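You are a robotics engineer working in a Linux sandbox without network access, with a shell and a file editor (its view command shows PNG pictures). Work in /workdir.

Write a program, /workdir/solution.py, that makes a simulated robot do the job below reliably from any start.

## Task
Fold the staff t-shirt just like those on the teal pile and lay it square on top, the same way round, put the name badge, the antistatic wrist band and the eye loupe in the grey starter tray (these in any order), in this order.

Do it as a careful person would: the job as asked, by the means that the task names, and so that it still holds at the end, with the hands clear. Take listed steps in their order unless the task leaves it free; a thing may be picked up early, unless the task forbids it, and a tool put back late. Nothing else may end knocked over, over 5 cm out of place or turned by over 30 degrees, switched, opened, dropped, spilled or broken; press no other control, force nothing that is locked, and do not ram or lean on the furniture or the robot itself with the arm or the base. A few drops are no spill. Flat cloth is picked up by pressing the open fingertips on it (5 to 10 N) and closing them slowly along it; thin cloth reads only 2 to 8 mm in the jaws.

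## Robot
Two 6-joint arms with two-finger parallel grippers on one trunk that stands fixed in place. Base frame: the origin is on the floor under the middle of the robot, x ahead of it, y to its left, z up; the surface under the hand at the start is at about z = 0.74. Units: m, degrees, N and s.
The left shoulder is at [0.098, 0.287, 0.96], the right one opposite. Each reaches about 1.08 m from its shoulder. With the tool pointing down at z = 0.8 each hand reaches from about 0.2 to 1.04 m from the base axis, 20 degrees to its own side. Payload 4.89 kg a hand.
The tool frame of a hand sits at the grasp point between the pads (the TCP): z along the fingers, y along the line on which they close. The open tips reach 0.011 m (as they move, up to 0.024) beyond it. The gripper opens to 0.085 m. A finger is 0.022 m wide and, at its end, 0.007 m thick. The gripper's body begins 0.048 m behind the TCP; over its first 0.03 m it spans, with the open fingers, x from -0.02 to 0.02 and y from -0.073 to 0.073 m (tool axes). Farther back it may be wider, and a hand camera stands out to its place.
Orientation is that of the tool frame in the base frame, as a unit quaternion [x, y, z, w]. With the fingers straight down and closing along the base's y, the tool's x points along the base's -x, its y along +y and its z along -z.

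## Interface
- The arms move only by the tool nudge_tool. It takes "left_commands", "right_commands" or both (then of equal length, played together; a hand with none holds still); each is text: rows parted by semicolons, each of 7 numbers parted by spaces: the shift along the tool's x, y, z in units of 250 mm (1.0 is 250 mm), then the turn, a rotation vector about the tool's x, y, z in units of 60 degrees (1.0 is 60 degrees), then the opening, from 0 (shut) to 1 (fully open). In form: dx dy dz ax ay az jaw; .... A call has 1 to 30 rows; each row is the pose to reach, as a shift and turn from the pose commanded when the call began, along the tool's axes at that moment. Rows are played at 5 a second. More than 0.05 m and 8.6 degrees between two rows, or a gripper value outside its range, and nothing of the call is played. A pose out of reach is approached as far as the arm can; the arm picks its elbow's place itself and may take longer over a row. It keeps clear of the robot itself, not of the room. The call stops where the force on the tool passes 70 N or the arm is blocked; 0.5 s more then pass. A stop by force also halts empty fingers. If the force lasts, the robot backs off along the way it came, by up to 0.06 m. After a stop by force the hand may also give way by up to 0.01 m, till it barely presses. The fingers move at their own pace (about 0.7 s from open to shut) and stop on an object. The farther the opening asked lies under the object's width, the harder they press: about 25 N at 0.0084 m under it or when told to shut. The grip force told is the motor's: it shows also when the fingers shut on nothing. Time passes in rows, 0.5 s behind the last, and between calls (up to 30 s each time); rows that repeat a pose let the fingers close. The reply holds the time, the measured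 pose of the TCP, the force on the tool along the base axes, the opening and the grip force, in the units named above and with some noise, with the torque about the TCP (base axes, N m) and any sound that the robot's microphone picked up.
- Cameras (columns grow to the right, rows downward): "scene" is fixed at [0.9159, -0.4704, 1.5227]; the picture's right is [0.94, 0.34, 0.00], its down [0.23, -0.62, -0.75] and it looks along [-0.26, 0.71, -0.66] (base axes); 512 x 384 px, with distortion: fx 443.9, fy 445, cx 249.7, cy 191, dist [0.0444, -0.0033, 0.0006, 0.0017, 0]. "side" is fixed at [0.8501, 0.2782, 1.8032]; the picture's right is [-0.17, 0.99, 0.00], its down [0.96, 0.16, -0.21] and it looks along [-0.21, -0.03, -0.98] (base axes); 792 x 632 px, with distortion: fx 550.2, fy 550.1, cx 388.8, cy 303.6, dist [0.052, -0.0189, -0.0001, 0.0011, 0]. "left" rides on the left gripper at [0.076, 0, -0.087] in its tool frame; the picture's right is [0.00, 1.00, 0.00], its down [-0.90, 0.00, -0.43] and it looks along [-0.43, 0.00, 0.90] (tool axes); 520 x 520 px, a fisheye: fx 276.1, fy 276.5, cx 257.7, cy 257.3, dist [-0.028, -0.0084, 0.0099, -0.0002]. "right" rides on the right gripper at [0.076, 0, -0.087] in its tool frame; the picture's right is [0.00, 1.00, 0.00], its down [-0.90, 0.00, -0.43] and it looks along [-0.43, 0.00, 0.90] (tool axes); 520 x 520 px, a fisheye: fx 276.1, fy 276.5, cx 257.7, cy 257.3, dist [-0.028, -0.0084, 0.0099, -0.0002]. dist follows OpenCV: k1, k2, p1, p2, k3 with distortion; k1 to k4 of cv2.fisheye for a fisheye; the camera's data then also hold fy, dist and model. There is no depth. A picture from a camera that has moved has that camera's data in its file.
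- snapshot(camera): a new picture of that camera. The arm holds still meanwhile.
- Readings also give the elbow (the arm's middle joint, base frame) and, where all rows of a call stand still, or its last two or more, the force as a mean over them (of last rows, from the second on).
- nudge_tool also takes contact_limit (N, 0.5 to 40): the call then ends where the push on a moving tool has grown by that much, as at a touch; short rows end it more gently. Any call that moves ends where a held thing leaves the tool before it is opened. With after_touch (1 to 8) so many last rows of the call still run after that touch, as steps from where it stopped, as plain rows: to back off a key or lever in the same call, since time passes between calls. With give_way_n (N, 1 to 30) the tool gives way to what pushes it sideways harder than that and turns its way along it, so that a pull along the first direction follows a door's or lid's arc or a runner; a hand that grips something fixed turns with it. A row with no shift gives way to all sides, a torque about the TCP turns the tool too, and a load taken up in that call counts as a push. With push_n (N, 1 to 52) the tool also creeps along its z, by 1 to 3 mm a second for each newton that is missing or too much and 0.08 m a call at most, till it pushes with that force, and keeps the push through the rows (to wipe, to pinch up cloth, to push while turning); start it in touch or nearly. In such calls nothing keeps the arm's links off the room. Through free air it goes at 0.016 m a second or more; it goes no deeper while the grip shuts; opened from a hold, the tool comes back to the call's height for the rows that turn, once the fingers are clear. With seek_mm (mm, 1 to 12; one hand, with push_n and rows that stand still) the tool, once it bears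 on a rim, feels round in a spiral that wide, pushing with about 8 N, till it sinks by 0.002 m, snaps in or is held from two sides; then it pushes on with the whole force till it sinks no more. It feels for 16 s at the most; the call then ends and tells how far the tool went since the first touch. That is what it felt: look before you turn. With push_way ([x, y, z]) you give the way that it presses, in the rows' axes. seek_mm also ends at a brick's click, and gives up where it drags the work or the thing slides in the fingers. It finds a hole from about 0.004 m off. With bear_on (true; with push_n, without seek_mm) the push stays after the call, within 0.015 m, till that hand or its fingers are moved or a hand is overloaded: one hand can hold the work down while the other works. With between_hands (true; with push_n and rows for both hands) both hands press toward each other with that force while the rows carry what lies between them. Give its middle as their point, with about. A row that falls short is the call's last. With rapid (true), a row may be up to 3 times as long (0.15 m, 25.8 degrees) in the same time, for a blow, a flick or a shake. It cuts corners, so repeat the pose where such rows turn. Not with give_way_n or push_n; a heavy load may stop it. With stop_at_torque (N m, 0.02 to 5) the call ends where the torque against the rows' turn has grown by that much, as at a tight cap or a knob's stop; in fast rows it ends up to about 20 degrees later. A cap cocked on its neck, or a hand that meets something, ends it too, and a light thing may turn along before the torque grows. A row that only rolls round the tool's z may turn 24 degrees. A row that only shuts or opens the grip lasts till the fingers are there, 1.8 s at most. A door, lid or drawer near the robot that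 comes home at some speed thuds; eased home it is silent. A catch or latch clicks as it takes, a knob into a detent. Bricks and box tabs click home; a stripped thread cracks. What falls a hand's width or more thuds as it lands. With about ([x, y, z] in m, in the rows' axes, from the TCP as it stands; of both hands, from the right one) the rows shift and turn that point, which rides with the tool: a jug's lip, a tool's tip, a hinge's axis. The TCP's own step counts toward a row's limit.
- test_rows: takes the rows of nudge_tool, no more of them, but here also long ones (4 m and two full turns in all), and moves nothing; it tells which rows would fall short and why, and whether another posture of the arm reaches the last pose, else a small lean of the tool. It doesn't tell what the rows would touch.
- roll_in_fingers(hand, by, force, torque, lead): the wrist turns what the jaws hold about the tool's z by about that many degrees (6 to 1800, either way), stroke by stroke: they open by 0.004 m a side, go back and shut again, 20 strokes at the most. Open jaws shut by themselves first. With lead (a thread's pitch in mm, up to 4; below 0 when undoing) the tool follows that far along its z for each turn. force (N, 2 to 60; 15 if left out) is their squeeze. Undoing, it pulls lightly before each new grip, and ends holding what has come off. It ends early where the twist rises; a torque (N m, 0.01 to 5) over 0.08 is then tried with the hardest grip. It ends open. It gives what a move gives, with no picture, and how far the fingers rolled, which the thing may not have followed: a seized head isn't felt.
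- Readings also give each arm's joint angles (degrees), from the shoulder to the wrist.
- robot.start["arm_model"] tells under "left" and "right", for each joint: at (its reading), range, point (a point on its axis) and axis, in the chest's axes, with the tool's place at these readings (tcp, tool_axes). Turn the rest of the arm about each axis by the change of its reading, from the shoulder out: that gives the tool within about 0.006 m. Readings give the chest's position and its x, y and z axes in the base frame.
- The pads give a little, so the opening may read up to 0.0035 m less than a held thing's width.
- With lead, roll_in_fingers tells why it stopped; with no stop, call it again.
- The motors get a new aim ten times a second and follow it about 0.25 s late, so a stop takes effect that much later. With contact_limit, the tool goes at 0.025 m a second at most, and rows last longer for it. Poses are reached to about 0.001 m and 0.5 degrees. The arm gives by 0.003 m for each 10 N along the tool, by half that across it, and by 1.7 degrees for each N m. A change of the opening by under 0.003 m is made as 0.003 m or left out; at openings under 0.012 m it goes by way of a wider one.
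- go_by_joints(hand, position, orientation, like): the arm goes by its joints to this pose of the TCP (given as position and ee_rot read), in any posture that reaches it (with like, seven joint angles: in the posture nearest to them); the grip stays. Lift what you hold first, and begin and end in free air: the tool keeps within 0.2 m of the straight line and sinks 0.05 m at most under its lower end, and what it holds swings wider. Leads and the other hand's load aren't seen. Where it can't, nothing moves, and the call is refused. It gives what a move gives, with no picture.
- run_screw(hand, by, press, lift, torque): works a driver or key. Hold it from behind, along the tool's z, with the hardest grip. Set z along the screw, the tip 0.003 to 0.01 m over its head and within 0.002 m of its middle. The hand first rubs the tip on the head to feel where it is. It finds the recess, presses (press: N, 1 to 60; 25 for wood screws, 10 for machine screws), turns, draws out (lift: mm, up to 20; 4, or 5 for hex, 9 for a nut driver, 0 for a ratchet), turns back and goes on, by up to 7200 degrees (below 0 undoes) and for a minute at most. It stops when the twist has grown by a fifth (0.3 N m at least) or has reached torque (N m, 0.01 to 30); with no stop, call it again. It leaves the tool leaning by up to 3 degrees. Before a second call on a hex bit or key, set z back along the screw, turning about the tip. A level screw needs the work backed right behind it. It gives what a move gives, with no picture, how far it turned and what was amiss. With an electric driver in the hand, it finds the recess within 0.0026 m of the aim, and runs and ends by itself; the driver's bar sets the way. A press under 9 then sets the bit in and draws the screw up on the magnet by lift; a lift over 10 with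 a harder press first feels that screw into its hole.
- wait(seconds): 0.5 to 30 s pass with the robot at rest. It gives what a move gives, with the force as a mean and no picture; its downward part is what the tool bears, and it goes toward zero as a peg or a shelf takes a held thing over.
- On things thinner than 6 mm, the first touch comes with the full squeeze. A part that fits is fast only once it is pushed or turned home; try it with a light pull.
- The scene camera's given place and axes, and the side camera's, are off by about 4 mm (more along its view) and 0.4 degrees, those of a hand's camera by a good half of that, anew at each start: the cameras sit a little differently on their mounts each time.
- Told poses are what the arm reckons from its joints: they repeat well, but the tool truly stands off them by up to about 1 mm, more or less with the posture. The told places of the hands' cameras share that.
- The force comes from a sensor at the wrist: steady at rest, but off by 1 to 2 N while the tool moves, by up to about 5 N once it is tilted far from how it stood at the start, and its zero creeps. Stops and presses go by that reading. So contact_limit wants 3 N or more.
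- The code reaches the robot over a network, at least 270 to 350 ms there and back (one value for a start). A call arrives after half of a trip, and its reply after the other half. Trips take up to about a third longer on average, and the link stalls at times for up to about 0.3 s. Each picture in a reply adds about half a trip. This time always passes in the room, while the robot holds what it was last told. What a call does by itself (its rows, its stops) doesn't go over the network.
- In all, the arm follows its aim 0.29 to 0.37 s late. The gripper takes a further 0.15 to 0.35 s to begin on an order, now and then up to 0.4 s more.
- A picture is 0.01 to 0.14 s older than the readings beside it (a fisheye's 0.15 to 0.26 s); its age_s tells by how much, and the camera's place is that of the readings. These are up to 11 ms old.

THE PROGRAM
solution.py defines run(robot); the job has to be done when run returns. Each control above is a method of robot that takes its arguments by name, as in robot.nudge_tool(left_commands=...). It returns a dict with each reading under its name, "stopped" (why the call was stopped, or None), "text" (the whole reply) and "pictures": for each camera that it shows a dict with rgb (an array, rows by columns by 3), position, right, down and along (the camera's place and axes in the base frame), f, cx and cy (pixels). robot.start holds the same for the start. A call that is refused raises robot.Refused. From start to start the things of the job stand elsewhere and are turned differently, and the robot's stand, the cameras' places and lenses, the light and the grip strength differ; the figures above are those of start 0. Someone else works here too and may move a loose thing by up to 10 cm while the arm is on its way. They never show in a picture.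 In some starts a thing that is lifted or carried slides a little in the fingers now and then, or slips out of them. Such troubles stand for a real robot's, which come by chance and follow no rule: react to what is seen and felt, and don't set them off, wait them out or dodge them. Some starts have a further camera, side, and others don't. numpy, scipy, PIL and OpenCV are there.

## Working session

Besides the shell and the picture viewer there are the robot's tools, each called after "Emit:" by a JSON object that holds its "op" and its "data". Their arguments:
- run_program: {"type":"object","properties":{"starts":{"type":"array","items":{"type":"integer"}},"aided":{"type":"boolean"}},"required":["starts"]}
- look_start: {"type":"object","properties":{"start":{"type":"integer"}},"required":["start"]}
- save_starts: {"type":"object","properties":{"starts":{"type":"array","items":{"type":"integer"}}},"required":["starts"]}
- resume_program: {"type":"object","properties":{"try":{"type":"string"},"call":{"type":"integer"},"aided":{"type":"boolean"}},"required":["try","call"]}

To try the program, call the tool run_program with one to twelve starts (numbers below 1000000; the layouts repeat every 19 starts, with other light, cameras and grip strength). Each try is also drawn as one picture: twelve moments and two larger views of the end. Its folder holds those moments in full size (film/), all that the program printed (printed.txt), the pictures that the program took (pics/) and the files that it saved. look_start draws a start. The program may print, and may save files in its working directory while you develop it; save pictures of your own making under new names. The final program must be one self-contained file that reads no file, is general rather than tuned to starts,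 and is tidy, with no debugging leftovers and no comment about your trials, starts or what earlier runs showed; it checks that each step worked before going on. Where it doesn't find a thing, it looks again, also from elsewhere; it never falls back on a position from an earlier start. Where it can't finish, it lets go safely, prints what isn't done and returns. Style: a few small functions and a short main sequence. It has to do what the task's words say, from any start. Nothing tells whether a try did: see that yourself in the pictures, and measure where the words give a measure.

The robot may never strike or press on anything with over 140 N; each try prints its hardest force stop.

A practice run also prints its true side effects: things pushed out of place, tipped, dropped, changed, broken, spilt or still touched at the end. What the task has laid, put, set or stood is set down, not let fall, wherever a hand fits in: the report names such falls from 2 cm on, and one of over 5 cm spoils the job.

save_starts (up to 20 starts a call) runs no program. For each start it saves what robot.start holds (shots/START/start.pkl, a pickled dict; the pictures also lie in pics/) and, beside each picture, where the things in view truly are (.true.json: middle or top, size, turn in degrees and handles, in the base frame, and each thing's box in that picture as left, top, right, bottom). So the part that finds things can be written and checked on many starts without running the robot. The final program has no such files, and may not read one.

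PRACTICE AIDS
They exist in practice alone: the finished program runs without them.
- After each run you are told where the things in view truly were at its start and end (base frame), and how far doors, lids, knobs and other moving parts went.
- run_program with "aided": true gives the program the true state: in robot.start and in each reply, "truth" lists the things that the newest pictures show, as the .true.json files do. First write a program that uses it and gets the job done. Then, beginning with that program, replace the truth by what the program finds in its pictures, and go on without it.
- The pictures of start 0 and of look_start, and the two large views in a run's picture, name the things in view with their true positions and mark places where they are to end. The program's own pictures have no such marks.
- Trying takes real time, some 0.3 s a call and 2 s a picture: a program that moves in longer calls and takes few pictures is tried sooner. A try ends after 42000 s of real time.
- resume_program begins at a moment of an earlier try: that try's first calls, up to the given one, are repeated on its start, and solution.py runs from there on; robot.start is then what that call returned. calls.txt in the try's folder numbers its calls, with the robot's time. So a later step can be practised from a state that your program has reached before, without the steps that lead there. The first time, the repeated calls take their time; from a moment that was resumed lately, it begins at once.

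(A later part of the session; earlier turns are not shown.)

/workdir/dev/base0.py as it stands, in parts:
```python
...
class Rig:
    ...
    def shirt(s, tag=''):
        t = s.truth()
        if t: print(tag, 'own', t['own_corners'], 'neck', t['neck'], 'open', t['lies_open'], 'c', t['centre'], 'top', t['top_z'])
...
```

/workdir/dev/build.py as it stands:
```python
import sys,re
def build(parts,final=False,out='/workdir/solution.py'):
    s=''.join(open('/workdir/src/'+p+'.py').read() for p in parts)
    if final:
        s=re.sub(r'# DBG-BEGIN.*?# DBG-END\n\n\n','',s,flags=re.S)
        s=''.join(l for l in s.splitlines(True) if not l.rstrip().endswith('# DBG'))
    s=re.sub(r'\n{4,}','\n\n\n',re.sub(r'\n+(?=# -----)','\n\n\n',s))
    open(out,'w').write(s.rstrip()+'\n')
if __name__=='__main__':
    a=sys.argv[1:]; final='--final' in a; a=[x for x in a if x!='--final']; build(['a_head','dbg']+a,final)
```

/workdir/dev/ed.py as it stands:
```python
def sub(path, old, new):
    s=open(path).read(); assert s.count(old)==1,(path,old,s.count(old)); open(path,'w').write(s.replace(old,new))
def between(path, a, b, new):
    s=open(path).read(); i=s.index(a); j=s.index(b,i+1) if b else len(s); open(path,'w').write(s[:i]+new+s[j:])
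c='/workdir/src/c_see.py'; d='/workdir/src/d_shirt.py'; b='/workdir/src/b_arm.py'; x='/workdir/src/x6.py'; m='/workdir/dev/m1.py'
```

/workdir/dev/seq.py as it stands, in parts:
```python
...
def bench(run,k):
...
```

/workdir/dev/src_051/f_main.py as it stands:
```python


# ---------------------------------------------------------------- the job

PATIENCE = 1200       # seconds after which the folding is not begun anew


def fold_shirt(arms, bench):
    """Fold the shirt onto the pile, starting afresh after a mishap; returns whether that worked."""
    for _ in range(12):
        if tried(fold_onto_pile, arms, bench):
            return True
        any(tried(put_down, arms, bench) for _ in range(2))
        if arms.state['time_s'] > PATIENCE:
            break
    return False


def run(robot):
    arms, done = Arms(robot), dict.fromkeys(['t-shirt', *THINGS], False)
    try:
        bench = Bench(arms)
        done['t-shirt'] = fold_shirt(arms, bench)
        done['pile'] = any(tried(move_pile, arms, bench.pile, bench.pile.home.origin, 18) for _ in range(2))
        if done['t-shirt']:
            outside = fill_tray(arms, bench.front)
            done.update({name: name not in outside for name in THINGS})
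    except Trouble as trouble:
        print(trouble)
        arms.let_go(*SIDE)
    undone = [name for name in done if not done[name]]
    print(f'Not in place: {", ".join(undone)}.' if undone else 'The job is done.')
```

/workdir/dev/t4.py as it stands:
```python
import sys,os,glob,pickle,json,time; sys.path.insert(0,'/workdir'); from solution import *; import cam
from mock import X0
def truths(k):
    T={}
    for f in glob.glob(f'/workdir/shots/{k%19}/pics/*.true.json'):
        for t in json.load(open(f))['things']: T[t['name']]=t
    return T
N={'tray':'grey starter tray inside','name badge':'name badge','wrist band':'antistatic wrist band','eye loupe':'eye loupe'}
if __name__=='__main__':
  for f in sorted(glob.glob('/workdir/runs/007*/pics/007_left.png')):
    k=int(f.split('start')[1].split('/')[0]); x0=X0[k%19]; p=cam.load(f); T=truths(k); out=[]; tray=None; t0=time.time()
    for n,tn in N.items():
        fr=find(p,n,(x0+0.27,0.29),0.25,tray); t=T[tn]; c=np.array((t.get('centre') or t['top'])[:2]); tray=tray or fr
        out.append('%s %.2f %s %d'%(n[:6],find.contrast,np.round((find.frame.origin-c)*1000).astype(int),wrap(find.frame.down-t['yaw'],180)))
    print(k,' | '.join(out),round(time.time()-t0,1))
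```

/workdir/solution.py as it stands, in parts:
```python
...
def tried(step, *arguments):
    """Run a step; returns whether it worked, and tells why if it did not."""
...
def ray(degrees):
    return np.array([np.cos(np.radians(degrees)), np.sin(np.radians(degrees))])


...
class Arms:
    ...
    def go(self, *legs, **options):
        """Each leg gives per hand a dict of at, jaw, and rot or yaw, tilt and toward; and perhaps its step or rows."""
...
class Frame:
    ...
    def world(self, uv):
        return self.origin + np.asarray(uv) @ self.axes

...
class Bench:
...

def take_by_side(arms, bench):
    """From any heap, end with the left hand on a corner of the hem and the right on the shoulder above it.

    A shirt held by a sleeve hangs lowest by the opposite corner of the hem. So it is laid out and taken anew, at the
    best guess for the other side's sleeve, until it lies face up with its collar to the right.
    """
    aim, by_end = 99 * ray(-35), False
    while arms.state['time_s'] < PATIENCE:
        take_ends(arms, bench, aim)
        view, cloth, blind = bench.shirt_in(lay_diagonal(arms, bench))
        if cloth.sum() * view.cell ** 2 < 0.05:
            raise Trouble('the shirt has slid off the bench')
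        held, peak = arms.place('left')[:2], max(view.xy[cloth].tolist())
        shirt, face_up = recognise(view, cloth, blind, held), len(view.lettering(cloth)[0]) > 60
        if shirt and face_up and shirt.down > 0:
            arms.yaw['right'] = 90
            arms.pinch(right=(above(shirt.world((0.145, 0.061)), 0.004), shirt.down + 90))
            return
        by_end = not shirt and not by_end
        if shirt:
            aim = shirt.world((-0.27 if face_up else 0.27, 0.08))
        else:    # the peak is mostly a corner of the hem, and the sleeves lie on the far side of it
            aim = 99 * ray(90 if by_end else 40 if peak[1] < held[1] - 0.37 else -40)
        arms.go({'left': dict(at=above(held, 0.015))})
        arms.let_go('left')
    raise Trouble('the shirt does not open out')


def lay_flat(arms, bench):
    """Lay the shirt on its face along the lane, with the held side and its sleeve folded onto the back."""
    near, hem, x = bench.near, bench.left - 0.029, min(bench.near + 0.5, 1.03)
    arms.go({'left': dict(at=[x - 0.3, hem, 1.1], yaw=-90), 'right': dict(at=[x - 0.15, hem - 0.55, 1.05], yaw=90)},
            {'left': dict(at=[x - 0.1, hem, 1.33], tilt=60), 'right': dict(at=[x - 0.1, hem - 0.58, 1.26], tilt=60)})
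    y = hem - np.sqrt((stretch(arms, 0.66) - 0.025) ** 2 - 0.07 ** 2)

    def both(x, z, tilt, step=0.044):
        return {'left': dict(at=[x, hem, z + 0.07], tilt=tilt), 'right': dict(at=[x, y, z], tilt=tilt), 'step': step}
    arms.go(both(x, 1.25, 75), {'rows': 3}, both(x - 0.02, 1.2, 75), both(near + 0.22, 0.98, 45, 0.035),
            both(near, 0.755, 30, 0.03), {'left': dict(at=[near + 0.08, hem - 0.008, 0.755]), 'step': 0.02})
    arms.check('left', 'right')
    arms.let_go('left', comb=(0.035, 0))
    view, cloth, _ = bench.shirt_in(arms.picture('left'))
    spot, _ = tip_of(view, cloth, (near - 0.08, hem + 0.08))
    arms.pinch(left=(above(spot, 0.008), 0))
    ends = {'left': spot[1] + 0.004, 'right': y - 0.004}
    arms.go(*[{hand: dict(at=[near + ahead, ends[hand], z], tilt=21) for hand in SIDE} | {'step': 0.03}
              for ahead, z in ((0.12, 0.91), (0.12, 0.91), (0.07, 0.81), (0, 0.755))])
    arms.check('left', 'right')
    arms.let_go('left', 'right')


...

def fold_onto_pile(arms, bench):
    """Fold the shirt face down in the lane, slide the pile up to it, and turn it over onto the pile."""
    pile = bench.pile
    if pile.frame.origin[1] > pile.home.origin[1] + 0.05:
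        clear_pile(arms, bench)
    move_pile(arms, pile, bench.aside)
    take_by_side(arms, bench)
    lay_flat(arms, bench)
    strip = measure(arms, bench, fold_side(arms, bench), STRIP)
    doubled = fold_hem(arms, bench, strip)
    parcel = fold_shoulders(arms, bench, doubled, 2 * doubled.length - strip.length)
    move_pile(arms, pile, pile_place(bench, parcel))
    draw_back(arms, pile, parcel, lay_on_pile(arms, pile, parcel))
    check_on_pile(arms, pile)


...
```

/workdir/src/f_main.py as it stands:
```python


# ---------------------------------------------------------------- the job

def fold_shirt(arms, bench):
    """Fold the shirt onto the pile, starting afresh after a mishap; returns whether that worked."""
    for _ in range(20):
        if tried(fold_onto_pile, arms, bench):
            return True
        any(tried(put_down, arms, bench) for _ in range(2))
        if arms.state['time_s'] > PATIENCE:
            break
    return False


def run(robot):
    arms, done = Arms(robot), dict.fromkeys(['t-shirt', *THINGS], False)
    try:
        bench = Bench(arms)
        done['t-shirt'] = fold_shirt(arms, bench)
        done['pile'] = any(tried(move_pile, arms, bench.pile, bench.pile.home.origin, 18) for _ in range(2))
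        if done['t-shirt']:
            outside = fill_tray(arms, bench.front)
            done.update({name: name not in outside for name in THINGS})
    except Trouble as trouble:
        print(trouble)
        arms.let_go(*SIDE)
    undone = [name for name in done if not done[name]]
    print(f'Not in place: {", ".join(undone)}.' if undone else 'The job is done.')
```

```bash
cd /workdir; cat src/a_head.py src/b_arm.py
```

```text
"""Fold the staff t-shirt onto its pile, then put the three small things in the starter tray."""
from functools import partial
from typing import NamedTuple

import cv2
import numpy as np
from scipy import ndimage, stats
from scipy.spatial.transform import Rotation, Slerp
import time, pickle  # DBG

TABLE = 0.74          # height of the bench top
CELL = 0.002          # pixel size of the top views
SIDE = {'left': 1, 'right': -1}
ROOT = {hand: np.array([0.06, 0.42 * side, 0.96]) for hand, side in SIDE.items()}    # where each arm swings from
TIP = 0.024           # how far the shut fingertips reach beyond the TCP
THICKEST = 0.026      # the most that pinched cloth reads in the jaws

# Half of the flat shirt's outline: (distance from its middle line, distance below the collar's tips).
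NECK, COLLAR, SHOULDER = (0.077, 0.0), (0.090, 0.015), (0.207, 0.075)
CUFF_TOP, CUFF_LOW, ARMPIT, HEM = (0.357, 0.186), (0.281, 0.305), (0.235, 0.287), (0.235, 0.692)
SLEEVE = [COLLAR, SHOULDER, CUFF_TOP, CUFF_LOW, ARMPIT, (0.235, 0.35)]


class Trouble(Exception):
    """A step did not have the result that it should have."""


def tried(step, *arguments):
    """Run a step; returns whether it worked, and tells why if it did not."""
    try:
        step(*arguments)
        return True
    except Trouble as trouble:
        print(f'{step.__name__}: {trouble}')
        return False


def unit(v):
    return np.asarray(v, float) / (np.linalg.norm(v) + 1e-12)


def heading(v):
    return np.degrees(np.arctan2(v[1], v[0]))


def ray(degrees):
    return np.array([np.cos(np.radians(degrees)), np.sin(np.radians(degrees))])


def wrap(degrees, period=360):
    return (degrees + period / 2) % period - period / 2


def above(xy, height):
    return np.array([xy[0], xy[1], TABLE + height])


# ---------------------------------------------------------------- arms

def tipped(tilt, toward):
    """The turn that swings the tips of hanging fingers toward a heading."""
    return Rotation.from_rotvec(np.append(ray(toward - 90), 0) * tilt, degrees=True)


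def tool(yaw=0.0, tilt=0.0, toward=0.0):
    """Fingers down, turned by yaw (0: closing along y), then tipped by tilt toward a heading."""
    return tipped(tilt, toward) * Rotation.from_euler('z', yaw, degrees=True) * Rotation.from_quat([0, 1, 0, 0])


def bearing(hand, p):
    return heading(p - ROOT[hand])


def wrist(p, rot):
    return p - rot.apply([0, 0, 0.242 + TIP])


def fits(hand, p, rot):
    """Whether the arm reaches this pose and keeps within the robot's own width on the wall's side."""
    z, joint = rot.apply([0, 0, 1]), wrist(p, rot) - ROOT[hand]
    swing = heading(joint) + SIDE[hand] * np.degrees(np.arcsin(min(1, 0.134 / np.hypot(*joint[:2]))))
    ahead, across = np.append(ray(swing), 0), np.append(ray(swing + 90), 0)
    link = unit(np.cross(z, across))
    out, up = (joint - 0.1 * link) @ ahead, (joint - 0.1 * link)[2]
    span = np.hypot(out, up)
    if not 0.2 < span < 0.802:
        return False
    elbow = 0.425 * np.cos(np.arctan2(up, out) + np.arccos((span ** 2 + 0.027) / (0.85 * span)))
    roll = np.degrees(np.arctan2(rot.apply([1, 0, 0]) @ np.cross(link, z), -rot.apply([1, 0, 0]) @ link))
    return abs(roll) < 165 and ROOT[hand][1] + max(out * ahead[1], elbow * ahead[1]) < 0.485


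def reaching(hand, p, yaw, wish=0, toward=None):
    """The orientation with this yaw, leaning (outward) as nearly as wished, in which the hand gets to p, if any."""
    toward = bearing(hand, p) if toward is None else toward
    tilts = sorted(range(-30, 91, 3), key=lambda tilt: abs(tilt - wish))
    rots = (tool(yaw, tilt, toward) for tilt in tilts)
    return next((rot for rot in rots if all(fits(hand, point, rot) for point in np.atleast_2d(p))), None)


def pinching(hand, p, closing, yaw_near, wrists, lean=0, scoop=0):
    """The (yaw, orientation) that gets to p and closes most nearly along a heading.

    The tips are level, unless the rear one is to lie lower and scoop up an edge.
    """
    first = yaw_near + wrap(closing - 90 - yaw_near, 180)
    choices = [(abs(change) + 1.5 * abs(tilt - lean) + abs(flip) / 6 + 35 * (tilt > 33) + 6 * (scoop - dip),
                first + change + flip, tilt, dip, closing + change)
               for change in range(-90, 91, 10) for flip in (-180, 0, 180) for dip in range(scoop, -1, -6)
               for tilt in range(-60, 43, 3)]    # the camera is on top for a negative tilt
    for _, yaw, tilt, dip, toward in sorted(choices):
        rot = tipped(dip, toward) * tool(yaw, tilt, yaw)
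        if max(abs(yaw), abs(yaw - bearing(hand, p))) < 178 and fits(hand, p, rot) \
                and all(np.linalg.norm(wrist(p, rot) - other) > 0.21 for other in wrists):
            note('pinching', SIDE[hand], p, yaw, tilt, dip)  # DBG
            return yaw, rot
    raise Trouble('the cloth is out of reach')


class Arms:
    """The robot's two hands, moved along straight legs; a hand's place is that of its shut fingertips."""

    def __init__(self, robot):
        self.robot, self.state = robot, robot.start
        self.jaw = {hand: min(1.0, self.width(hand) / 0.085) for hand in SIDE}
        self.jaw = {hand: 0.0 if self.state[hand + '_grasp_force'] > 3 else self.jaw[hand] for hand in SIDE}  # DBG
        self.yaw = {hand: 0.0 for hand in SIDE}

    def place(self, hand):
        return self.state[hand + '_position'] + self.rot(hand).apply([0, 0, TIP])

    def rot(self, hand):
        return Rotation.from_quat(self.state[hand + '_ee_rot'])

    def width(self, hand):
        return self.state[hand + '_grip_width']

    def picture(self, camera):
        return self.robot.snapshot(camera=camera)['pictures'][camera]

    def play(self, paths, **options):
        """Play lists of (position, orientation, opening), one per hand; returns why it stopped, if it did."""
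        first = 0
        while first < len(next(iter(paths.values()))):
            commands = {}
            for hand, path in paths.items():
                back, tcp = self.rot(hand).inv(), self.state[hand + '_position']
                rows = [[*back.apply(p - rot.apply([0, 0, TIP]) - tcp) / 0.25,
                         *(back * rot).as_rotvec(degrees=True) / 60, jaw] for p, rot, jaw in path[first:first + 30]]
                commands[hand + '_commands'] = '; '.join(' '.join('%.5f' % v for v in row) for row in rows)
                self.jaw[hand] = rows[-1][-1]
            try:
                self.state = self.robot.nudge_tool(**commands, **options)
            except self.robot.Refused as refusal:
                raise Trouble(refusal) from None
            trace(self, options)  # DBG
            stopped = self.state['stopped']
            if stopped and 'left the tool' in stopped and all(self.jaw[hand] == 1 for hand in paths):
                first += np.argmin([np.linalg.norm(p - self.place(hand)) for p, *_ in path[first:first + 30]])
            elif stopped:
                return stopped
            elif 'out of reach' in self.state['text']:
                log(self.state['text'].split('out of reach')[1][:130])  # DBG
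                raise Trouble('an arm cannot follow its path')
            else:
                first += 30
        return None

    def go(self, *legs, **options):
        """Each leg gives per hand a dict of at, jaw, and rot or yaw, tilt and toward; and perhaps its step or rows."""
        hands = [hand for hand in SIDE if any(hand in leg for leg in legs)]
        paths = {hand: [(self.place(hand), self.rot(hand), self.jaw[hand])] for hand in hands}
        for leg in legs:
            goals, rows = {}, leg.get('rows', 1)
            for hand in hands:
                aim, (p, rot, jaw) = leg.get(hand, {}), paths[hand][-1]
                self.yaw[hand] = aim.get('yaw', self.yaw[hand])
                at = np.array(aim.get('at', p), float)
                turned = aim.get('rot', rot)
                if 'at' in aim and 'rot' not in aim:
                    turned = reaching(hand, at, self.yaw[hand], aim.get('tilt', 0), aim.get('toward'))
                if turned is None:
                    raise Trouble(f'{at.round(2)} is out of reach for the {hand} hand')
                goals[hand] = at, turned, aim.get('jaw', jaw)
                rows = max(rows, np.linalg.norm(at - p) / leg.get('step', 0.044),
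                           np.degrees((rot.inv() * turned).magnitude()) / 8)
            for hand, (at, turned, jaw) in goals.items():
                p, rot, _ = paths[hand][-1]
                between = Slerp([0, 1], Rotation.concatenate([rot, turned]))
                paths[hand] += [(p + (at - p) * t, between(t), jaw)
                                for t in np.linspace(0, 1, int(np.ceil(rows)) + 1)[1:]]
        stopped = self.play({hand: path[1:] for hand, path in paths.items()}, **options)
        if stopped and 'contact_limit' not in options:
            raise Trouble(stopped)
        return stopped

    def press(self, hands, opening):
        """Bear straight down on the cloth while the jaws close along it."""
        ways = [self.rot(hand).inv().apply([0, 0, -1]) for hand in hands]
        if ways[0] @ ways[-1] < 0.97:
            for hand in hands:
                self.press([hand], opening)
            return
        self.play({hand: [(self.place(hand), self.rot(hand), opening * share) for share in (1, 1, 0.67, 0.33, 0, 0)]
                   for hand in hands}, push_n=7, push_way=unit(sum(ways)).round(4).tolist())

    def pinch(self, opening=0.5, least=0.0015, **spots):
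        """Pinch up cloth; a spot is a place on its surface and a heading, into the cloth, along which to close."""
        over, near, wrists = {}, {}, []
        for hand, (p, closing, *lean) in spots.items():
            yaw, rot = pinching(hand, p, closing, self.yaw[hand], wrists, *lean)
            wrists.append(wrist(p, rot))
            over[hand] = dict(at=p + [0, 0, 0.07], yaw=yaw, rot=rot, jaw=opening)
            near[hand] = dict(at=p + [0, 0, 0.002], rot=rot)
        self.go(over, {**near, 'step': 0.02})
        self.press(spots, opening)
        log('pinch', *[round(self.width(hand) * 1000, 1) for hand in spots])  # DBG
        for hand, (p, closing, *_) in spots.items():
            if not least < self.width(hand) < THICKEST:
                deeper, wider = p + [*0.008 * ray(closing), 0.002], min(1, opening + 0.15)
                self.go({hand: dict(at=p + [0, 0, 0.01], rot=self.rot(hand), jaw=wider), 'rows': 3},
                        {hand: dict(at=deeper, rot=self.rot(hand)), 'rows': 2})
                self.press([hand], wider)
                log('again', round(self.width(hand) * 1000, 1))  # DBG
        self.check(*spots)

    def holds(self, hand):
        return self.jaw[hand] == 0 and 0.0006 < self.width(hand) < THICKEST

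    def check(self, *hands):
        for hand in hands:
            if not self.holds(hand):
                raise Trouble(f'the {hand} hand holds no cloth')

    def let_go(self, *hands, opening=0.4, comb=(0, 0)):
        """Open the jaws, stroke the pinched edge flat by a level shift if asked, and draw them up and back."""
        stroke, rise = {'step': 0.015}, {}
        for hand, shift in zip(hands, np.broadcast_to(comb, (len(hands), 2))):
            rot, end = self.rot(hand), self.place(hand) + [*shift, 0]
            for leg, at in (stroke, end), (rise, end + [0, 0, 0.02] - rot.apply([0, 0, 0.07])):
                relaxed = None if fits(hand, at, rot) else reaching(hand, at, self.yaw[hand])
                leg[hand] = dict(at=at, rot=rot if relaxed is None else relaxed)
        tried(self.go, {**{hand: dict(jaw=opening) for hand in hands}, 'rows': 3}, stroke, rise)

    def feel(self, hand, xy):
        """The height of what stands at a place."""
        self.go({hand: dict(at=above(xy, 0.11), yaw=0, jaw=0), 'rows': 4})
        self.go({hand: dict(at=above(xy, 0.005)), 'step': 0.004}, contact_limit=4)
        return self.place(hand)[2] - TABLE

    def look(self, hand, xy, height, tilt=0):
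        """Take a hand over a place, and a picture from there."""
        self.go({hand: dict(at=above(xy, height), yaw=0, tilt=tilt, jaw=1), 'rows': 3}, {'rows': 2})
        return self.picture(hand)
```

```bash
cd /workdir; diff dev/src_051/d_shirt.py src/d_shirt.py | grep -v DBG | head -230; for d in runs/051_*; do echo "$d $(grep -m1 heap $d/printed.txt)"; done; for d in keep/049_*; do echo "$d $(grep -m1 heap $d/printed.txt 2>/dev/null)"; done
```

```text
5a6,7
> PARKED = {'left': (0.45, 0.335, 1.1), 'right': (0.5, -0.45, 1.08)}
> PATIENCE = 1200       # seconds after which the shirt is not taken up anew
24a27
>         self.missed = []    # places at which the shirt, as it lies now, could not be picked up
38,40c41,43
<     away = np.array([0.45, 0.3, 1.08])
<     arms.go({'left': dict(at=(arms.place('left') + away) / 2)},
<             {'left': dict(at=away, yaw=0), 'right': dict(at=above(xy, height), yaw=0, tilt=9, jaw=1)}, {'rows': 2})
---
>     arms.go({'left': dict(at=(arms.place('left') + PARKED['left']) / 2)},
>             {'left': dict(at=PARKED['left'], yaw=0), 'right': dict(at=above(xy, height), yaw=0, tilt=9, jaw=1)},
>             {'rows': 2})
78,79c81,83
<         gone = push(arms, pile.frame.origin - way * (pile.size[axis] / 2 + 0.047), way, abs(off[axis]) + 0.038, lean)
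<         there = pile.frame.origin + way * max(0, gone - 0.038)
---
>         run_up = 0.027 if way[0] > 0.5 else 0.038
>         gone = push(arms, pile.frame.origin - way * (pile.size[axis] / 2 + 0.047), way, abs(off[axis]) + run_up, lean)
>         there = pile.frame.origin + way * max(0, gone - run_up)
91,92c95,96
<     for y in pile.frame.origin[1], goal[1]:
<         slide_pile(arms, pile, np.array([pile.home.origin[0], y]), lean)
---
>     for u, _ in pile.home.local([pile.frame.origin, goal]):
>         slide_pile(arms, pile, pile.home.world((u, 0)), lean)
99c103
<     rest = {'left': dict(at=[0.45, 0.3, 1.08]), 'right': dict(at=[0.5, -0.45, 1.08])}
---
>     rest = {other: dict(at=place) for other, place in PARKED.items()}
101c105
<             {hand: dict(at=[x, y, 1.53], tilt=72)}, {'rows': 3})
---
>             {hand: dict(at=[x, y, 1.58], tilt=72)}, {'rows': 3})
108c112
<     x = hang(arms, bench, 'right', 0.03)
---
>     x = hang(arms, bench, 'right', 0.06)
115c119
<     if spot[0][1] > -0.16:
---
>     if spot[0][1] > -0.15:
132c136
<     """Spread the shirt between the hands and lay it down, the left hand holding on; returns its Frame if face up."""
---
>     """Spread the shirt between the hands and lay it down, the left hand holding on; returns a picture of it."""
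141,148c145,146
<     view, cloth, blind = bench.shirt_in(arms.look('right', (x - 0.17, y - 0.45), 0.42, 6))
<     top = [*mirrored([NECK, COLLAR, SHOULDER]), (0, 0.02), NECK, *SLEEVE]
<     shirt, miss = match_outline(view, cloth, blind, top, Frame((x - 0.09, y - 0.61), 136), 0.12, 24)
<     if cloth.sum() * view.cell ** 2 < 0.05:
<         raise Trouble('the shirt has slid off the bench')
<     return shirt if miss < 0.008 and len(view.lettering(cloth)[0]) > 60 else None
---
>     return arms.look('right', (x - 0.17, y - 0.45), 0.42, 6)
151,152c149,150
< def first_hold(bench, toward, picture):
<     """Where to pick the shirt up: by its end toward a heading if it is spread out, else by what sticks out most."""
---
> def first_hold(bench, aim, picture):
>     """Where to pick the shirt up: nearest to an aim if it is spread out, else by what sticks out most."""
154,158c152,158
<     x, y = np.moveaxis(view.xy, -1, 0)
<     if cloth.sum() * view.cell ** 2 > 0.1:
<         spot = tip_of(view, cloth, view.xy[cloth].mean(0) + 9 * ray(toward))
<     else:
<         spot = lobe(view, cloth, (x > bench.front + 0.02) & (y < bench.left))
---
>     spread = cloth.sum() * view.cell ** 2 > 0.1
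>     (x, y), far = np.moveaxis(view.xy, -1, 0), np.linalg.norm(view.xy - ROOT['right'][:2], axis=-1)
>     reach = max(1.0 if spread else 0.91, far[cloth].min(initial=9) + 0.05)
>     allowed = (x > bench.front + 0.02) & (y < bench.left) & (far < reach)
>     for place in bench.missed[-3:]:
>         allowed &= np.linalg.norm(view.xy - place, axis=-1) > 0.05
160c160,186
<     return spot
---
>     return tip_of(view, cloth & allowed, aim) if spread else lobe(view, cloth, allowed)
> 
> 
> def take_ends(arms, bench, aim):
>     """Take the shirt in the right hand by a part from which it hangs long, and in the left by what hangs lowest."""
>     place, across = search(arms, (bench.near + 0.15, -0.15), partial(first_hold, bench, aim))
>     for _ in range(4):
>         bench.missed.append(place)
>         arms.pinch(right=(above(place, 0.008), across))
>         place, across = trail(arms, bench)
>         bench.missed.clear()
>         if arms.holds('right'):
>             arms.yaw['left'] = -60
>             arms.pinch(left=(above(place, 0.004), across))
>             return
>     raise Trouble('the shirt does not hang out')
> 
> 
> def recognise(view, cloth, blind, held):
>     """The Frame of a shirt laid out from a held corner, collar to the right or left; None if its outline is unclear."""
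>     top = [*mirrored([NECK, COLLAR, SHOULDER]), (0, 0.02), NECK, *SLEEVE]
>     guesses = (top, Frame(held + (0.26, -0.61), 134)), (mirrored(top), Frame(held + (0.26, -0.12), -134))
>     shirt, miss = min((match_outline(view, cloth, blind, *guess, 0.12, 24) for guess in guesses), key=lambda m: m[1])
>     return shirt if miss < 0.008 else None
166c192,193
<     A shirt held by a cuff hangs lowest by the opposite corner of the hem.
---
>     A shirt held by a sleeve hangs lowest by the opposite corner of the hem. So it is laid out and taken anew, at the
>     best guess for the other side's sleeve, until it lies face up with its collar to the right.
168,178c195,203
<     spot = None
<     for toward in -15, -15, -24, -5, -15:
<         place, across = spot or search(arms, (bench.near + 0.15, -0.15), partial(first_hold, bench, toward))
<         arms.pinch(right=(above(place, 0.008), across))
<         place, across = spot = trail(arms, bench)
<         if not arms.holds('right'):
<             continue
<         arms.yaw['left'] = -60
<         arms.pinch(left=(above(place, 0.004), across))
<         shirt = lay_diagonal(arms, bench)
<         if shirt:
---
>     aim, by_end = 99 * ray(-35), False
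>     while arms.state['time_s'] < PATIENCE:
>         take_ends(arms, bench, aim)
>         view, cloth, blind = bench.shirt_in(lay_diagonal(arms, bench))
>         if cloth.sum() * view.cell ** 2 < 0.05:
>             raise Trouble('the shirt has slid off the bench')
>         held, peak = arms.place('left')[:2], max(view.xy[cloth].tolist())
>         shirt, face_up = recognise(view, cloth, blind, held), len(view.lettering(cloth)[0]) > 60
>         if shirt and face_up and shirt.down > 0:
182c207,213
<         arms.go({'left': dict(at=above(arms.place('left'), 0.015))})
---
>         by_end = not shirt and not by_end
>         if shirt:
>             aim = shirt.world((-0.27 if face_up else 0.27, 0.08))
>         else:    # the peak is mostly a corner of the hem, and the sleeves lie on the far side of it
>             aim = 99 * ray(90 if by_end else 40 if peak[1] < held[1] - 0.37 else -40)
>         arms.go({'left': dict(at=above(held, 0.015))})
184d214
<         spot = None
365c395
< def fold_on_pile(picture, pile, level):
---
> def fold_on_pile(view, pile, level):
367c397
<     view, vs, found = View(picture, pile.height + 0.015), np.arange(level - 0.08, level + 0.08, CELL), {}
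---
>     vs, found = np.arange(level - 0.08, level + 0.08, CELL), {}
372c402
---
377c407
< def draw_back(arms, pile, parcel, levels):
---
> def draw_back(arms, pile, parcel, level):
379c409,415
<     span, across = parcel.widths[1] - 2 * INSET, wrap(pile.frame.down + 90)
---
>     frame, span, across = pile.frame, parcel.widths[1] - 2 * INSET, wrap(pile.frame.down + 90)
>     view = View(survey(arms, frame.origin + [0.02, 0], 0.38), pile.height + 0.015)
>     levels, points = fold_on_pile(view, pile, level), view.xy[view.cloth()]
>     lying, middle = (np.mean([edge(frame, points, 0, sign, vs) for sign in (-1, 1)]).clip(-0.025, 0.025)
>                      for vs in ((-0.15, -0.08), (0.04, 0.15)))    # the shirt's middle line, and the bare pile's
381,386c417,421
<     spots = {hand: pile.frame.world((SIDE[hand] * span / 2, level - 0.02)) for hand, level in levels.items()}
<     arms.pinch(0.5, 0.003, **{hand: (above(spot, pile.height + 0.018), pile.frame.down - 180)
<                               for hand, spot in spots.items()})
<     start, goal = max(levels.values()) + 0.02, pile.size[1] / 2 - 0.02
<     arms.go(abreast(pile.frame.world((0, start)), across, span, pile.height + 0.065, 0.02, 30),
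<             *[abreast(pile.frame.world((0, v)), across, span, pile.height + height, 0.02, 36, across - 55)
---
>     spots = {hand: frame.world((lying + SIDE[hand] * span / 2, v - 0.02)) for hand, v in levels.items()}
>     arms.pinch(0.5, 0.003, **{hand: (above(spots[hand], pile.height + 0.018), frame.down - 180) for hand in SIDE})
>     start, goal = max(levels.values()) + 0.02, pile.size[1] / 2 - 0.019
>     arms.go(abreast(frame.world((lying, start)), across, span, pile.height + 0.065, 0.02, 30),
>             *[abreast(frame.world((middle - 0.001, v)), across - 2, span, pile.height + height, 0.02, 36, across - 55)
389c424
<     arms.let_go('left', 'right', opening=0.5, comb=0.02 * pile.frame.axes[1])
---
>     arms.let_go('left', 'right', opening=0.5, comb=0.02 * frame.axes[1])
402c437
<     off = np.abs(pile.frame.local(white).mean(0) - pile.lettering + (0, 0.015))
---
>     off = np.abs(pile.frame.local(white).mean(0) - pile.lettering + (0, 0.028))
405c440
<     if (off > (0.03, 0.035)).any() or (over > (0.025, 0.045)).any():
---
>     if (off > (0.03, 0.035)).any() or (over > (0.03, 0.045)).any():
423c458
<         y = bench.left - 0.15
---
>         y = bench.left - 0.19
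425c460
<         arms.go({holder: dict(at=[x + 0.11, y, TABLE + 0.08])})
---
>         arms.go({holder: dict(at=[x + 0.05, y, TABLE + 0.08])})
458,461c493
<     level = lay_on_pile(arms, pile, parcel)
<     picture = survey(arms, pile.frame.origin + [0.02, 0], 0.38)
<     draw_back(arms, pile, parcel, fold_on_pile(picture, pile, level))
---
>     draw_back(arms, pile, parcel, lay_on_pile(arms, pile, parcel))
runs/051_start646 
runs/051_start648 
runs/051_start650 
runs/051_start651 
runs/051_start654 
runs/051_start655 
runs/051_start658 
runs/051_start659 
runs/051_start661 
runs/051_start662 
runs/051_start663 
runs/051_start664 
keep/049_* 
```

```bash
cd /workdir; cat dev/m1.py | head -120; cat dev/paths.py
```

```text
"""Dry run of the shirt's motions with made-up sightings; with --rec writes src/x8.py, which has the robot test the paths."""
import sys,os; sys.path.insert(0,'/workdir'); import solution as S, numpy as np, cam, inspect
from mock import Mock,X0
from t4 import truths,N
os.makedirs('/tmp/mock',exist_ok=True); os.chdir('/tmp/mock'); S.QUIET=True; S.show=lambda *a,**k:None; S.fill_tray=lambda *a:[]; S.report=lambda *a:None; S.check_on_pile=lambda a,p:S.survey(a,p.frame.origin-[0.06,0]); S.note=lambda *a:print('    ',*[np.round(x,3) for x in a[1:]]) if a[0]=='pinching' and (a[-1] or os.environ.get('ALL')) else None; S.fold_on_pile=lambda p,q,l:dict(left=l-0.035,right=l-0.035)
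S.log=lambda *a:print('    ',*[np.round(x,3) if not isinstance(x,str) else x for x in a]) if a[0] in('x',) else None
PY={1:-.619,2:-.596,10:-.617,13:-.618,15:-.605,16:-.627,17:-.564,18:-.534}
fs=S.fold_shirt; S.fold_shirt=lambda a,b:(setattr(S,'BENCH',b),fs(a,b))[1]
sp=S.slide_pile; play=S.Arms.play; REC=[]
def rec(a,paths,**o):
    who=[f.function for f in inspect.stack()[1:6] if f.function not in('go','rec','slide','<lambda>')][:2]
    n=len(next(iter(paths.values()))); idx=np.unique(np.linspace(0,n-1,min(n,12)).astype(int))
    if who[0]!='press' and set(f.function for f in inspect.stack()[1:8])&set(os.environ.get('ONLY','run').split(',')):
        out={}
        for h in S.SIDE:
            P=[(a.place(h),a.rot(h))]+[paths[h][i][:2] if h in paths else (a.place(h),a.rot(h)) for i in idx]
            out[h]=[np.round([*(p-r.apply([0,0,S.TIP])),*r.as_quat()],3).tolist() for p,r in P]
        REC.append((k,'/'.join(who),out))
    return play(a,paths,**o)
S.Arms.play=rec
for k in [int(a) for a in sys.argv[1:] if a[0]!='-']:
    k%=19; m=Mock(k,'--rec' in sys.argv); x0=m.x0; T=truths(k); own=T['teal staff t-shirt']['own_corners']; st={}
    S.front_edge=lambda v:x0
    S.find=lambda p,n,*a,**kw:S.Frame((T[N[n]].get('centre') or T[N[n]]['top'])[:2],T[N[n]]['yaw']%180)
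    S.lobe=lambda v,c,a:(np.array(own[2][:2]),145)
    def hold(b,aim,p):
        if 'held' not in st: return np.array(own[2][:2]),145
        h=st['held']
        if np.linalg.norm(aim)<5: f=st['shirt']; s=np.sign(f.local(aim)[0]); return f.world((s*.24,.122)),f.down+s*36+90
        return {90:(h-(0,.04),0),40:(h+(.25,-.15),130),-40:(h+(.25,-.58),50)}[round(S.heading(aim))]
    S.first_hold=hold
    script=list(os.environ.get('SCRIPT','T'))
    def recognise(v,c,bl,held):
        s=script.pop(0); st['held']=held; st['n']=int(s.isupper())
        st['shirt']=None if s=='x' else S.Frame(held+(.3,-.61),136) if s in'tT' else S.Frame(held+(.3,-.12),-136)
        return st['shirt']
    S.recognise=recognise
    def tip(v,c,t):
        if t[1]==9: return np.array([min(x0+0.25,0.74),0.03]),10
        f=st['flat']; return (f.world((0.338,0.192)),f.down) if f.local(t)[1]<0.4 else (f.world((0.222,0.68)),f.down+45)
    S.tip_of=lambda v,c,t:(np.array([t[0]+0.12,t[1]-0.09]),0) if t[0]<max(x0+0.055,0.38) and t[1]!=9 else tip(v,c,t)
    def mo(v,c,b,p,g,s,t): st['n']=st.get('n',0)+1; st['flat']=g; return g,0
    S.match_outline=mo
    S.View.cloth=lambda s,w=None:np.ones(s.seen.shape,bool); S.log=S.log
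    S.View.lettering=lambda s,c:[np.zeros((100*(st['n']%2),2))]*2
    S.printed_patch=lambda v:np.linalg.norm(v.xy-[x0+.23,-.63],axis=-1)<.1
    def init(s,*p): s.height=0.039; s.frame=S.Frame((x0+.226+float(os.environ.get('DX',0)),PY.get(k,-.634)),181); s.size=np.array([.283,.353]); s.home=s.frame
    S.Pile.__init__=init
    def slide(a,p,g,l): st['goal']=g; sp(a,p,g,l)
    S.slide_pile=slide
    def locate(s,v,w): s.frame=S.Frame(w,181)
    S.Pile.follow=locate
    S.edge=lambda f,p,ax,sg,span:np.array([1,1])*sg*(0.143 if p is not None else float(os.environ.get('HALF',0.126)) if ax==0 else st['len']/2)
    def fo(s,v,c,g):
        st['len']={0:0.67,0.67:0.39,0.39:0.22}[st.get('len',0)]
        s.frame=g; s.points=None; s.widths=np.array([.27,.27]); s.length=st['len']; s.skew=s.sticking=0
    S.Folded.__init__=fo
    def extra(a,f):
        b=S.BENCH
        for h in S.SIDE:
            S.survey(a,(b.near+0.15,-0.2)); a.jaw.update(left=1,right=1); a.go({h:dict(at=S.above((b.near+0.15,b.left-0.3),0.1),yaw=0,jaw=0)}); S.put_down(a,b)
        return []
    S.fill_tray=extra
    print('== start',k,x0); S.run(m); print('time',round(m.t),'calls',m.n)
if '--rec' in sys.argv:
    open('/workdir/src/x8.py','w').write('REC = '+repr(REC)+'''
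import re, os
def run(robot):
    s = robot.start
    part = 0
    for k, who, out in REC:
        c = {}
        for h, P in out.items():
            back = Rotation.from_quat(s[h + '_ee_rot']).inv()
            c[h + '_commands'] = '; '.join(' '.join('%.4f' % v for v in [*back.apply(np.array(p[:3]) - s[h + '_position']) / 0.25, *(back * Rotation.from_quat(p[3:])).as_rotvec(degrees=True) / 60, 0.5]) for p in P)
        try:
            t = robot.test_rows(**c)['text']
        except robot.Refused as e:
            t = 'REFUSED short ' + str(e)
        open('trace.txt', 'a').write(repr((k, who, t, out['left'][-1][:3], out['right'][-1][:3])) + '\\n')
''')
    print(len(REC))
import sys,glob,re
R=[eval(l) for f in glob.glob(f'/workdir/runs/{sys.argv[1]}_start*/trace.txt') for l in open(f)]
for r in sorted(R,key=lambda r:(r[1],r[0])):
    if r[2]!='every row is in reach':
        print(r[0],r[1],' | '.join(re.sub(r' would fall short: row|\(\d is at the shoulder\)|; (no|another).*|short by | m and.*| hand','',l) for l in r[2].split('\n'))[:150],r[3],r[4])
print(len(R))
```

```bash
cd /workdir; cp -r src /tmp/src_pre055 ; cat > /tmp/e55.py <<'EOF'
from ed import *
f='/workdir/src/f_main.py'
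sub(d,"aim = shirt.world((-0.27 if face_up else 0.27, 0.08))","aim = shirt.world((-0.38 if face_up else 0.38, 0.16))")
sub(d,"def take_by_side(arms, bench):","def take_by_side(arms, bench, toward):")
sub(d,"aim, by_end = 99 * ray(-35), False","aim, by_end = 99 * ray(toward), False")
sub(d,"""    A shirt held by a sleeve hangs lowest by the opposite corner of the hem. So it is laid out and taken anew, at the
    best guess for the other side's sleeve, until it lies face up with its collar to the right.
""","""    A shirt held by a sleeve hangs lowest by the opposite corner of the hem. So it is taken by its end toward a heading,
    laid out, and taken anew at the best guess for the other sleeve, until it lies face up with its collar to the right.
""")
sub(d,"def fold_onto_pile(arms, bench):","def fold_onto_pile(arms, bench, toward):")
sub(d,"    take_by_side(arms, bench)\n","    take_by_side(arms, bench, toward)\n")
sub(f,"""    for _ in range(20):
        if tried(fold_onto_pile, arms, bench):""","""    for toward in (-15, -15, -15, 50) * 5:
        if tried(fold_onto_pile, arms, bench, toward):""")
sub(d,"near, hem, x = bench.near, bench.left - 0.029, min(bench.near + 0.5, 1.03)","near, hem, x = bench.near, bench.left - 0.029, min(bench.near + 0.5, 1.035)")
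sub(d,"""    arms.go(both(x, 1.25, 75), {'rows': 3}, both(x - 0.02, 1.2, 75), both(near + 0.22, 0.98, 45, 0.035),
            both(near, 0.755, 30, 0.03), {'left': dict(at=[near + 0.08, hem - 0.008, 0.755]), 'step': 0.02})""",
"""    arms.go(both(x, 1.25, 75), {'rows': 3}, both(min(near + 0.48, 1.05), 1.2, 75), both(near + 0.22, 0.98, 45, 0.035),
            both(near, 0.755, 30, 0.03), {'left': dict(at=[near + 0.08, hem - 0.008, 0.755]), 'step': 0.02})""")
EOF
PYTHONPATH=dev python3 /tmp/e55.py && python3 dev/build.py b_arm c_see d_shirt e_things f_main && cd dev && time (SCRIPT=tmMxxT python3 m1.py 12 15 2>&1 | tail -20; ONLY=lay_flat python3 m1.py 12 5 8 14 --rec 2>&1 | tail -12); cd ..; python3 dev/build.py x8; wc -c solution.py
```

```text
== start 12 0.525
     1 [ 0.615 -0.104  0.756] 0.0 0 24
     -1 [ 0.821 -0.104  0.756] 0.0 -3 24
The job is done.
time 575 calls 207
== start 15 0.225
     1 [ 0.415 -0.217  0.756] 0.0 0 24
     -1 [ 0.62  -0.217  0.756] 0.0 -3 24
The job is done.
time 547 calls 195
time 328 calls 116
== start 8 0.475
     1 [ 0.565 -0.209  0.756] 0.0 0 24
     -1 [ 0.771 -0.209  0.756] 0.0 -3 24
The job is done.
time 345 calls 121
== start 14 0.475
     1 [ 0.565 -0.103  0.756] 0.0 0 24
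     -1 [ 0.771 -0.103  0.756] 0.0 -3 24
The job is done.
time 328 calls 116
28
33010 solution.py
real	0m20.220s
user	0m19.600s
sys	0m1.129s
```

Emit:
{"op": "run_program", "data": {"starts": [0], "aided": true}}

```text
start 0: the program ran to its end; ended at 11 s after 28 calls; force stops 0; side effects: none; picture: runs/055_start0/film.png
truly, at the start (base frame, m): teal staff t-shirt middle [0.64, -0.113, 0.784], its own corners (two of the hem, then the upper outer ends) [[0.545, -0.114, 0.744], [0.652, -0.095, 0.742], [0.55, -0.235, 0.752], [0.575, -0.048, 0.741]], the middle of its top edge [0.748, -0.153, 0.744], 12% lying open; name badge middle [0.488, 0.315, 0.748], turned 110.0 degrees; grey starter tray inside top [0.738, 0.256, 0.744], turned -106.0 degrees; antistatic wrist band middle [0.578, 0.315, 0.749], turned -102.0 degrees; eye loupe middle [0.587, 0.391, 0.757], turned -166.0 degrees
truly, at the end (base frame, m): teal staff t-shirt middle [0.64, -0.113, 0.784], its own corners (two of the hem, then the upper outer ends) [[0.545, -0.114, 0.744], [0.652, -0.095, 0.742], [0.55, -0.235, 0.752], [0.575, -0.048, 0.741]], the middle of its top edge [0.748, -0.153, 0.744], 12% lying open; name badge middle [0.488, 0.315, 0.748], turned 110.0 degrees; grey starter tray inside top [0.738, 0.256, 0.744], turned -106.0 degrees; antistatic wrist band middle [0.578, 0.315, 0.749], turned -102.0 degrees; eye loupe middle [0.587, 0.391, 0.757], turned -166.0 degrees
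```

```bash
cd /workdir; python3 dev/paths.py 055; python3 dev/build.py b_arm c_see d_shirt e_things f_main --final
```

```text
28
```

```bash
cd /workdir; wc solution.py; awk 'length>120{print FILENAME": "FNR": "length}' solution.py; grep -nE 'DBG|log\(|note\(|show\(|trace\(|open\(|truth|pickle|time\.' solution.py; python3 -m pyflakes solution.py 2>&1 | head; s=$(grep -n -- '---- ' solution.py); echo "$s"; a=$(grep -n -- '^# -----' solution.py | sed -n 2p | cut -d: -f1); b=$(grep -n -- '^# -----' solution.py | sed -n 3p | cut -d: -f1); sed -n "${a},${b}p" solution.py
```

```text
 1098  7190 55692 solution.py
828:        shade = np.median(view.sample(np.log(view.rgb[..., 2]), band), axis=1)
935:        return 2 * np.log(ndimage.grey_closing(green, 7))
python3.13: No module named pyflakes
57:# ---------------------------------------------------------------- arms
250:# ---------------------------------------------------------------- seeing
446:# ---------------------------------------------------------------- the shirt
910:# ---------------------------------------------------------------- the small things
1072:# ---------------------------------------------------------------- the job
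# ---------------------------------------------------------------- seeing

def project(picture, points):
    """Pixels of base-frame points in a hand camera's fisheye picture."""
    d = points - picture['position']
    x, y, z = d @ picture['right'], d @ picture['down'], d @ picture['along']
    r = np.hypot(x, y) + 1e-9
    t = np.arctan2(r, z)
    scale = t * np.polyval([*picture['dist'][::-1], 1], t * t) / r
    return picture['cx'] + picture['f'] * x * scale, picture['cy'] + picture['fy'] * y * scale


class View:
    """A picture laid on a level plane: rows run along x and columns along y."""

    def __init__(self, picture, height=0.004, low=(0.1, -1.0), high=(1.35, 0.62), cell=CELL):
        self.picture, self.low, self.cell = picture, np.array(low), cell
        self.xy = np.stack(np.meshgrid(*[np.arange(a, b, cell) for a, b in zip(low, high)], indexing='ij'), -1)
        u, v = project(picture, np.dstack([self.xy, np.full(self.xy.shape[:2], TABLE + height)]))
        rgb = cv2.GaussianBlur(picture['rgb'].astype(np.float32), (0, 0), 0.6)
        self.rgb = cv2.remap(rgb, u.astype(np.float32), v.astype(np.float32), cv2.INTER_LINEAR) + 2
        du, dv = (u - picture['cx']) / picture['f'], (v - picture['cy']) / picture['fy']
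        self.seen = (np.hypot(du, dv) < 1.02) & (u > 2) & (u < rgb.shape[1] - 3) & (v > 2) \
            & ((dv < 0.1) | (dv < 0.45) & (np.abs(du) < 0.3))
        self.tone = self.rgb / bench_colour(picture)

    def index(self, xy):
        return np.moveaxis((np.asarray(xy) - self.low) / self.cell, -1, 0)

    def sample(self, image, xy):
        return ndimage.map_coordinates(image.astype(np.float32), self.index(xy), order=1, mode='nearest')

    def teal(self):
        red, green, blue = np.moveaxis(self.tone, -1, 0)
        return self.seen & (blue > 1.3 * red) & (blue > 1.04 * green) & (blue < 1.6 * green) & (green > 1.12 * red)

    def patches(self, without=False):
        """All teal patches, with their print and their folds' shadows filled in."""
        mask = ndimage.binary_fill_holes(morph(self.teal() & ~np.asarray(without), cv2.MORPH_CLOSE, 2))
        return morph(mask, cv2.MORPH_OPEN, 2)

    def cloth(self, without=False):
        return largest(self.patches(without))

    def lettering(self, cloth):
        """Points of the white and of the yellow line of the print."""
        red, _, blue = np.moveaxis(self.tone, -1, 0)
        inside = morph(cloth, cv2.MORPH_ERODE, 5)
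        bright = inside & (red > 1.9 * np.median(red[cloth]))
        return self.xy[bright & (blue > 0.95 * red)], self.xy[bright & (blue < 0.75 * red)]


def bench_colour(picture):
    """The colour of the bright, unclipped, cream parts of a picture: its white balance and exposure."""
    rgb = cv2.blur(picture['rgb'], (5, 5))[::4, ::4].reshape(-1, 3).astype(float) + 2
    red, green, blue = rgb.T
    cream = (rgb.max(1) < 252) & (red > 0.85 * green) & (red < 1.22 * green) & (blue < 0.97 * green) & (green > 60)
    if cream.sum() < 50:
        return np.array([200.0, 190.0, 160.0])
    return np.median(rgb[cream & (green >= np.median(green[cream]))], axis=0)


def morph(mask, operation, radius):
    disc = cv2.getStructuringElement(cv2.MORPH_ELLIPSE, (2 * radius + 1,) * 2)
    return cv2.morphologyEx(mask.astype(np.uint8), operation, disc) > 0


def largest(mask):
    labels, count = ndimage.label(mask)
    return labels == 1 + np.argmax(np.bincount(labels.ravel())[1:]) if count else mask


def depth_inside(view, mask):
    """Signed distance to a mask's outline, positive inside."""
    return (ndimage.distance_transform_edt(mask) - ndimage.distance_transform_edt(~mask) - (mask - 0.5)) * view.cell


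class Frame:
    """Where a shirt lies: the point between its collar's tips, and the heading from there to its hem."""

    def __init__(self, origin, down):
        self.origin, self.down = np.array(origin, float), down
        self.axes = np.array([ray(down - 90), ray(down)])

    def world(self, uv):
        return self.origin + np.asarray(uv) @ self.axes

    def local(self, xy):
        return (np.asarray(xy) - self.origin) @ self.axes.T


def mirrored(corners):
    return [(-u, v) for u, v in corners[::-1]]


def match_outline(view, cloth, blind, corners, guess, shift, turn):
    """Fit a stretch of the shirt's outline to the cloth's; returns its Frame and the mean miss."""
    points, depths = [], []
    for a, b in zip(np.array(corners[:-1]), np.array(corners[1:])):
        inward = unit([a[1] - b[1], b[0] - a[0]])
        for t in np.linspace(0, 1, int(np.linalg.norm(b - a) / 0.012) + 3)[1:-1]:
            points += [a + (b - a) * t + inward * depth for depth in (-0.008, 0.008)]
            depths += [-0.008, 0.008]
    middle = np.mean(points, axis=0)
    points, depth = np.array(points) - middle, np.where(blind, np.nan, depth_inside(view, cloth))
    centre, down, step = guess.world(middle), guess.down, 0.012
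    while step > 0.0005:
        grid = np.arange(-shift, shift + 1e-6, step)
        centres = centre + np.stack(np.meshgrid(grid, grid), -1).reshape(-1, 1, 2)
        trials = []
        for angle in down + np.arange(-turn, turn + 1e-6, step * 250):
            rows, columns = np.rint(view.index(centres + Frame((0, 0), angle).world(points))).astype(int)
            found = depth[rows.clip(0, depth.shape[0] - 1), columns.clip(0, depth.shape[1] - 1)]
            miss = np.nan_to_num(np.minimum(np.abs(found - depths), 0.02), nan=0.008).mean(1)
            trials.append((miss.min(), angle, *centres[miss.argmin(), 0]))
        miss, down, *centre = min(trials)
        shift, turn, step = step, step * 250, step / 3
    return Frame(centre - Frame((0, 0), down).world(middle), down), miss


def front_edge(view):
    """The x at which the bench top begins."""
    red, green, _ = np.moveaxis(view.tone, -1, 0)
    top = view.seen & (green > 0.6) & (red < 1.15 * green) | view.teal()
    share = (top - 0.5 * view.seen)[:, np.abs(view.xy[0, :, 1]) < 0.4].sum(1)
    return view.xy[np.convolve(share, [1] * 12 + [-1] * 12, 'same').argmax(), 0, 0]


def lobe(view, cloth, allowed):
    """A spot just inside the cloth's most protruding part, and the heading across that part."""
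    bulk = depth_inside(view, cloth) > 0.7 * depth_inside(view, cloth).max()
    out = ndimage.distance_transform_edt(~bulk) * cloth * allowed
    if not out.any():
        raise Trouble('the shirt is not to be seen')
    return tip_of(view, cloth, view.xy[np.unravel_index(out.argmax(), out.shape)])


def tip_of(view, cloth, toward):
    """A spot just inside the end of the cloth that is nearest to a place, and the heading across that end."""
    points = view.xy[cloth]
    if not len(points):
        raise Trouble('the shirt is not to be seen')
    end = points[np.linalg.norm(points - toward, axis=1).argmin()]
    inward = unit(points[np.linalg.norm(points - end, axis=1) < 0.05].mean(0) - end)
    return end + 0.018 * inward, heading(inward) + 90


def printed_patch(view):
    """The teal patch that shows the most print."""
    labels, _ = ndimage.label(view.patches())
    patches = [labels == i for i in np.nonzero(np.bincount(labels.ravel()) * view.cell ** 2 > 0.03)[0] if i]
    if not any(all(map(len, view.lettering(patch))) for patch in patches):
        raise Trouble('the pile is not to be seen')
    return max(patches, key=lambda patch: len(view.lettering(patch)[0]))


def middle_of_pile(picture):
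    view = View(picture, 0.04)
    return view.xy[printed_patch(view)].mean(0)


def edge(frame, points, axis, sign, span):
    """Where cloth ends along one axis of a frame (the top end if sign is 1), at both ends of a span of the other."""
    local, stations = frame.local(points), np.linspace(*span, 15)
    ends = [(s, sign * np.max(sign * local[close, axis]))
            for s in stations if (close := np.abs(local[:, 1 - axis] - s) < 0.004).any()]
    if len(ends) < 8:
        raise Trouble('an edge of the shirt is not where it should be')
    slope, offset, *_ = stats.theilslopes(*np.transpose(ends)[::-1], method='joint')
    return offset + slope * np.array(span)


class Pile:
    """The pile's top: its height and size, a Frame at its middle that points from collar to fold, and its print."""

    def __init__(self, picture, height):
        view = View(picture, height - 0.005)
        mask = printed_patch(view)
        white, yellow = (points.mean(0) for points in view.lettering(mask))
        centre, _, angle = cv2.minAreaRect(view.xy[mask].astype(np.float32))
        self.frame = Frame(centre, angle + 90 * round((heading(yellow - white) - angle) / 90))
        self.height, self.size = height, np.ptp(self.frame.local(view.xy[mask]), axis=0)
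        self.follow(picture, centre)
        self.home, self.lettering = self.frame, self.frame.local(white)

    def follow(self, picture, place):
        """Find the pile again near a place, by its sides and its fold."""
        view = View(picture, self.height - 0.005)
        outline = np.array([(1, -0.7), (1, 1), (-1, 1), (-1, -0.7)]) * self.size / 2
        guess = Frame(place, self.frame.down)
        self.frame, _ = match_outline(view, view.patches(), ~view.seen, outline, guess, 0.156, 15)

    def covers(self, xy, margin):
        return (np.abs(self.frame.local(xy)) < self.size / 2 + margin).all(-1)


# ---------------------------------------------------------------- the shirt
```

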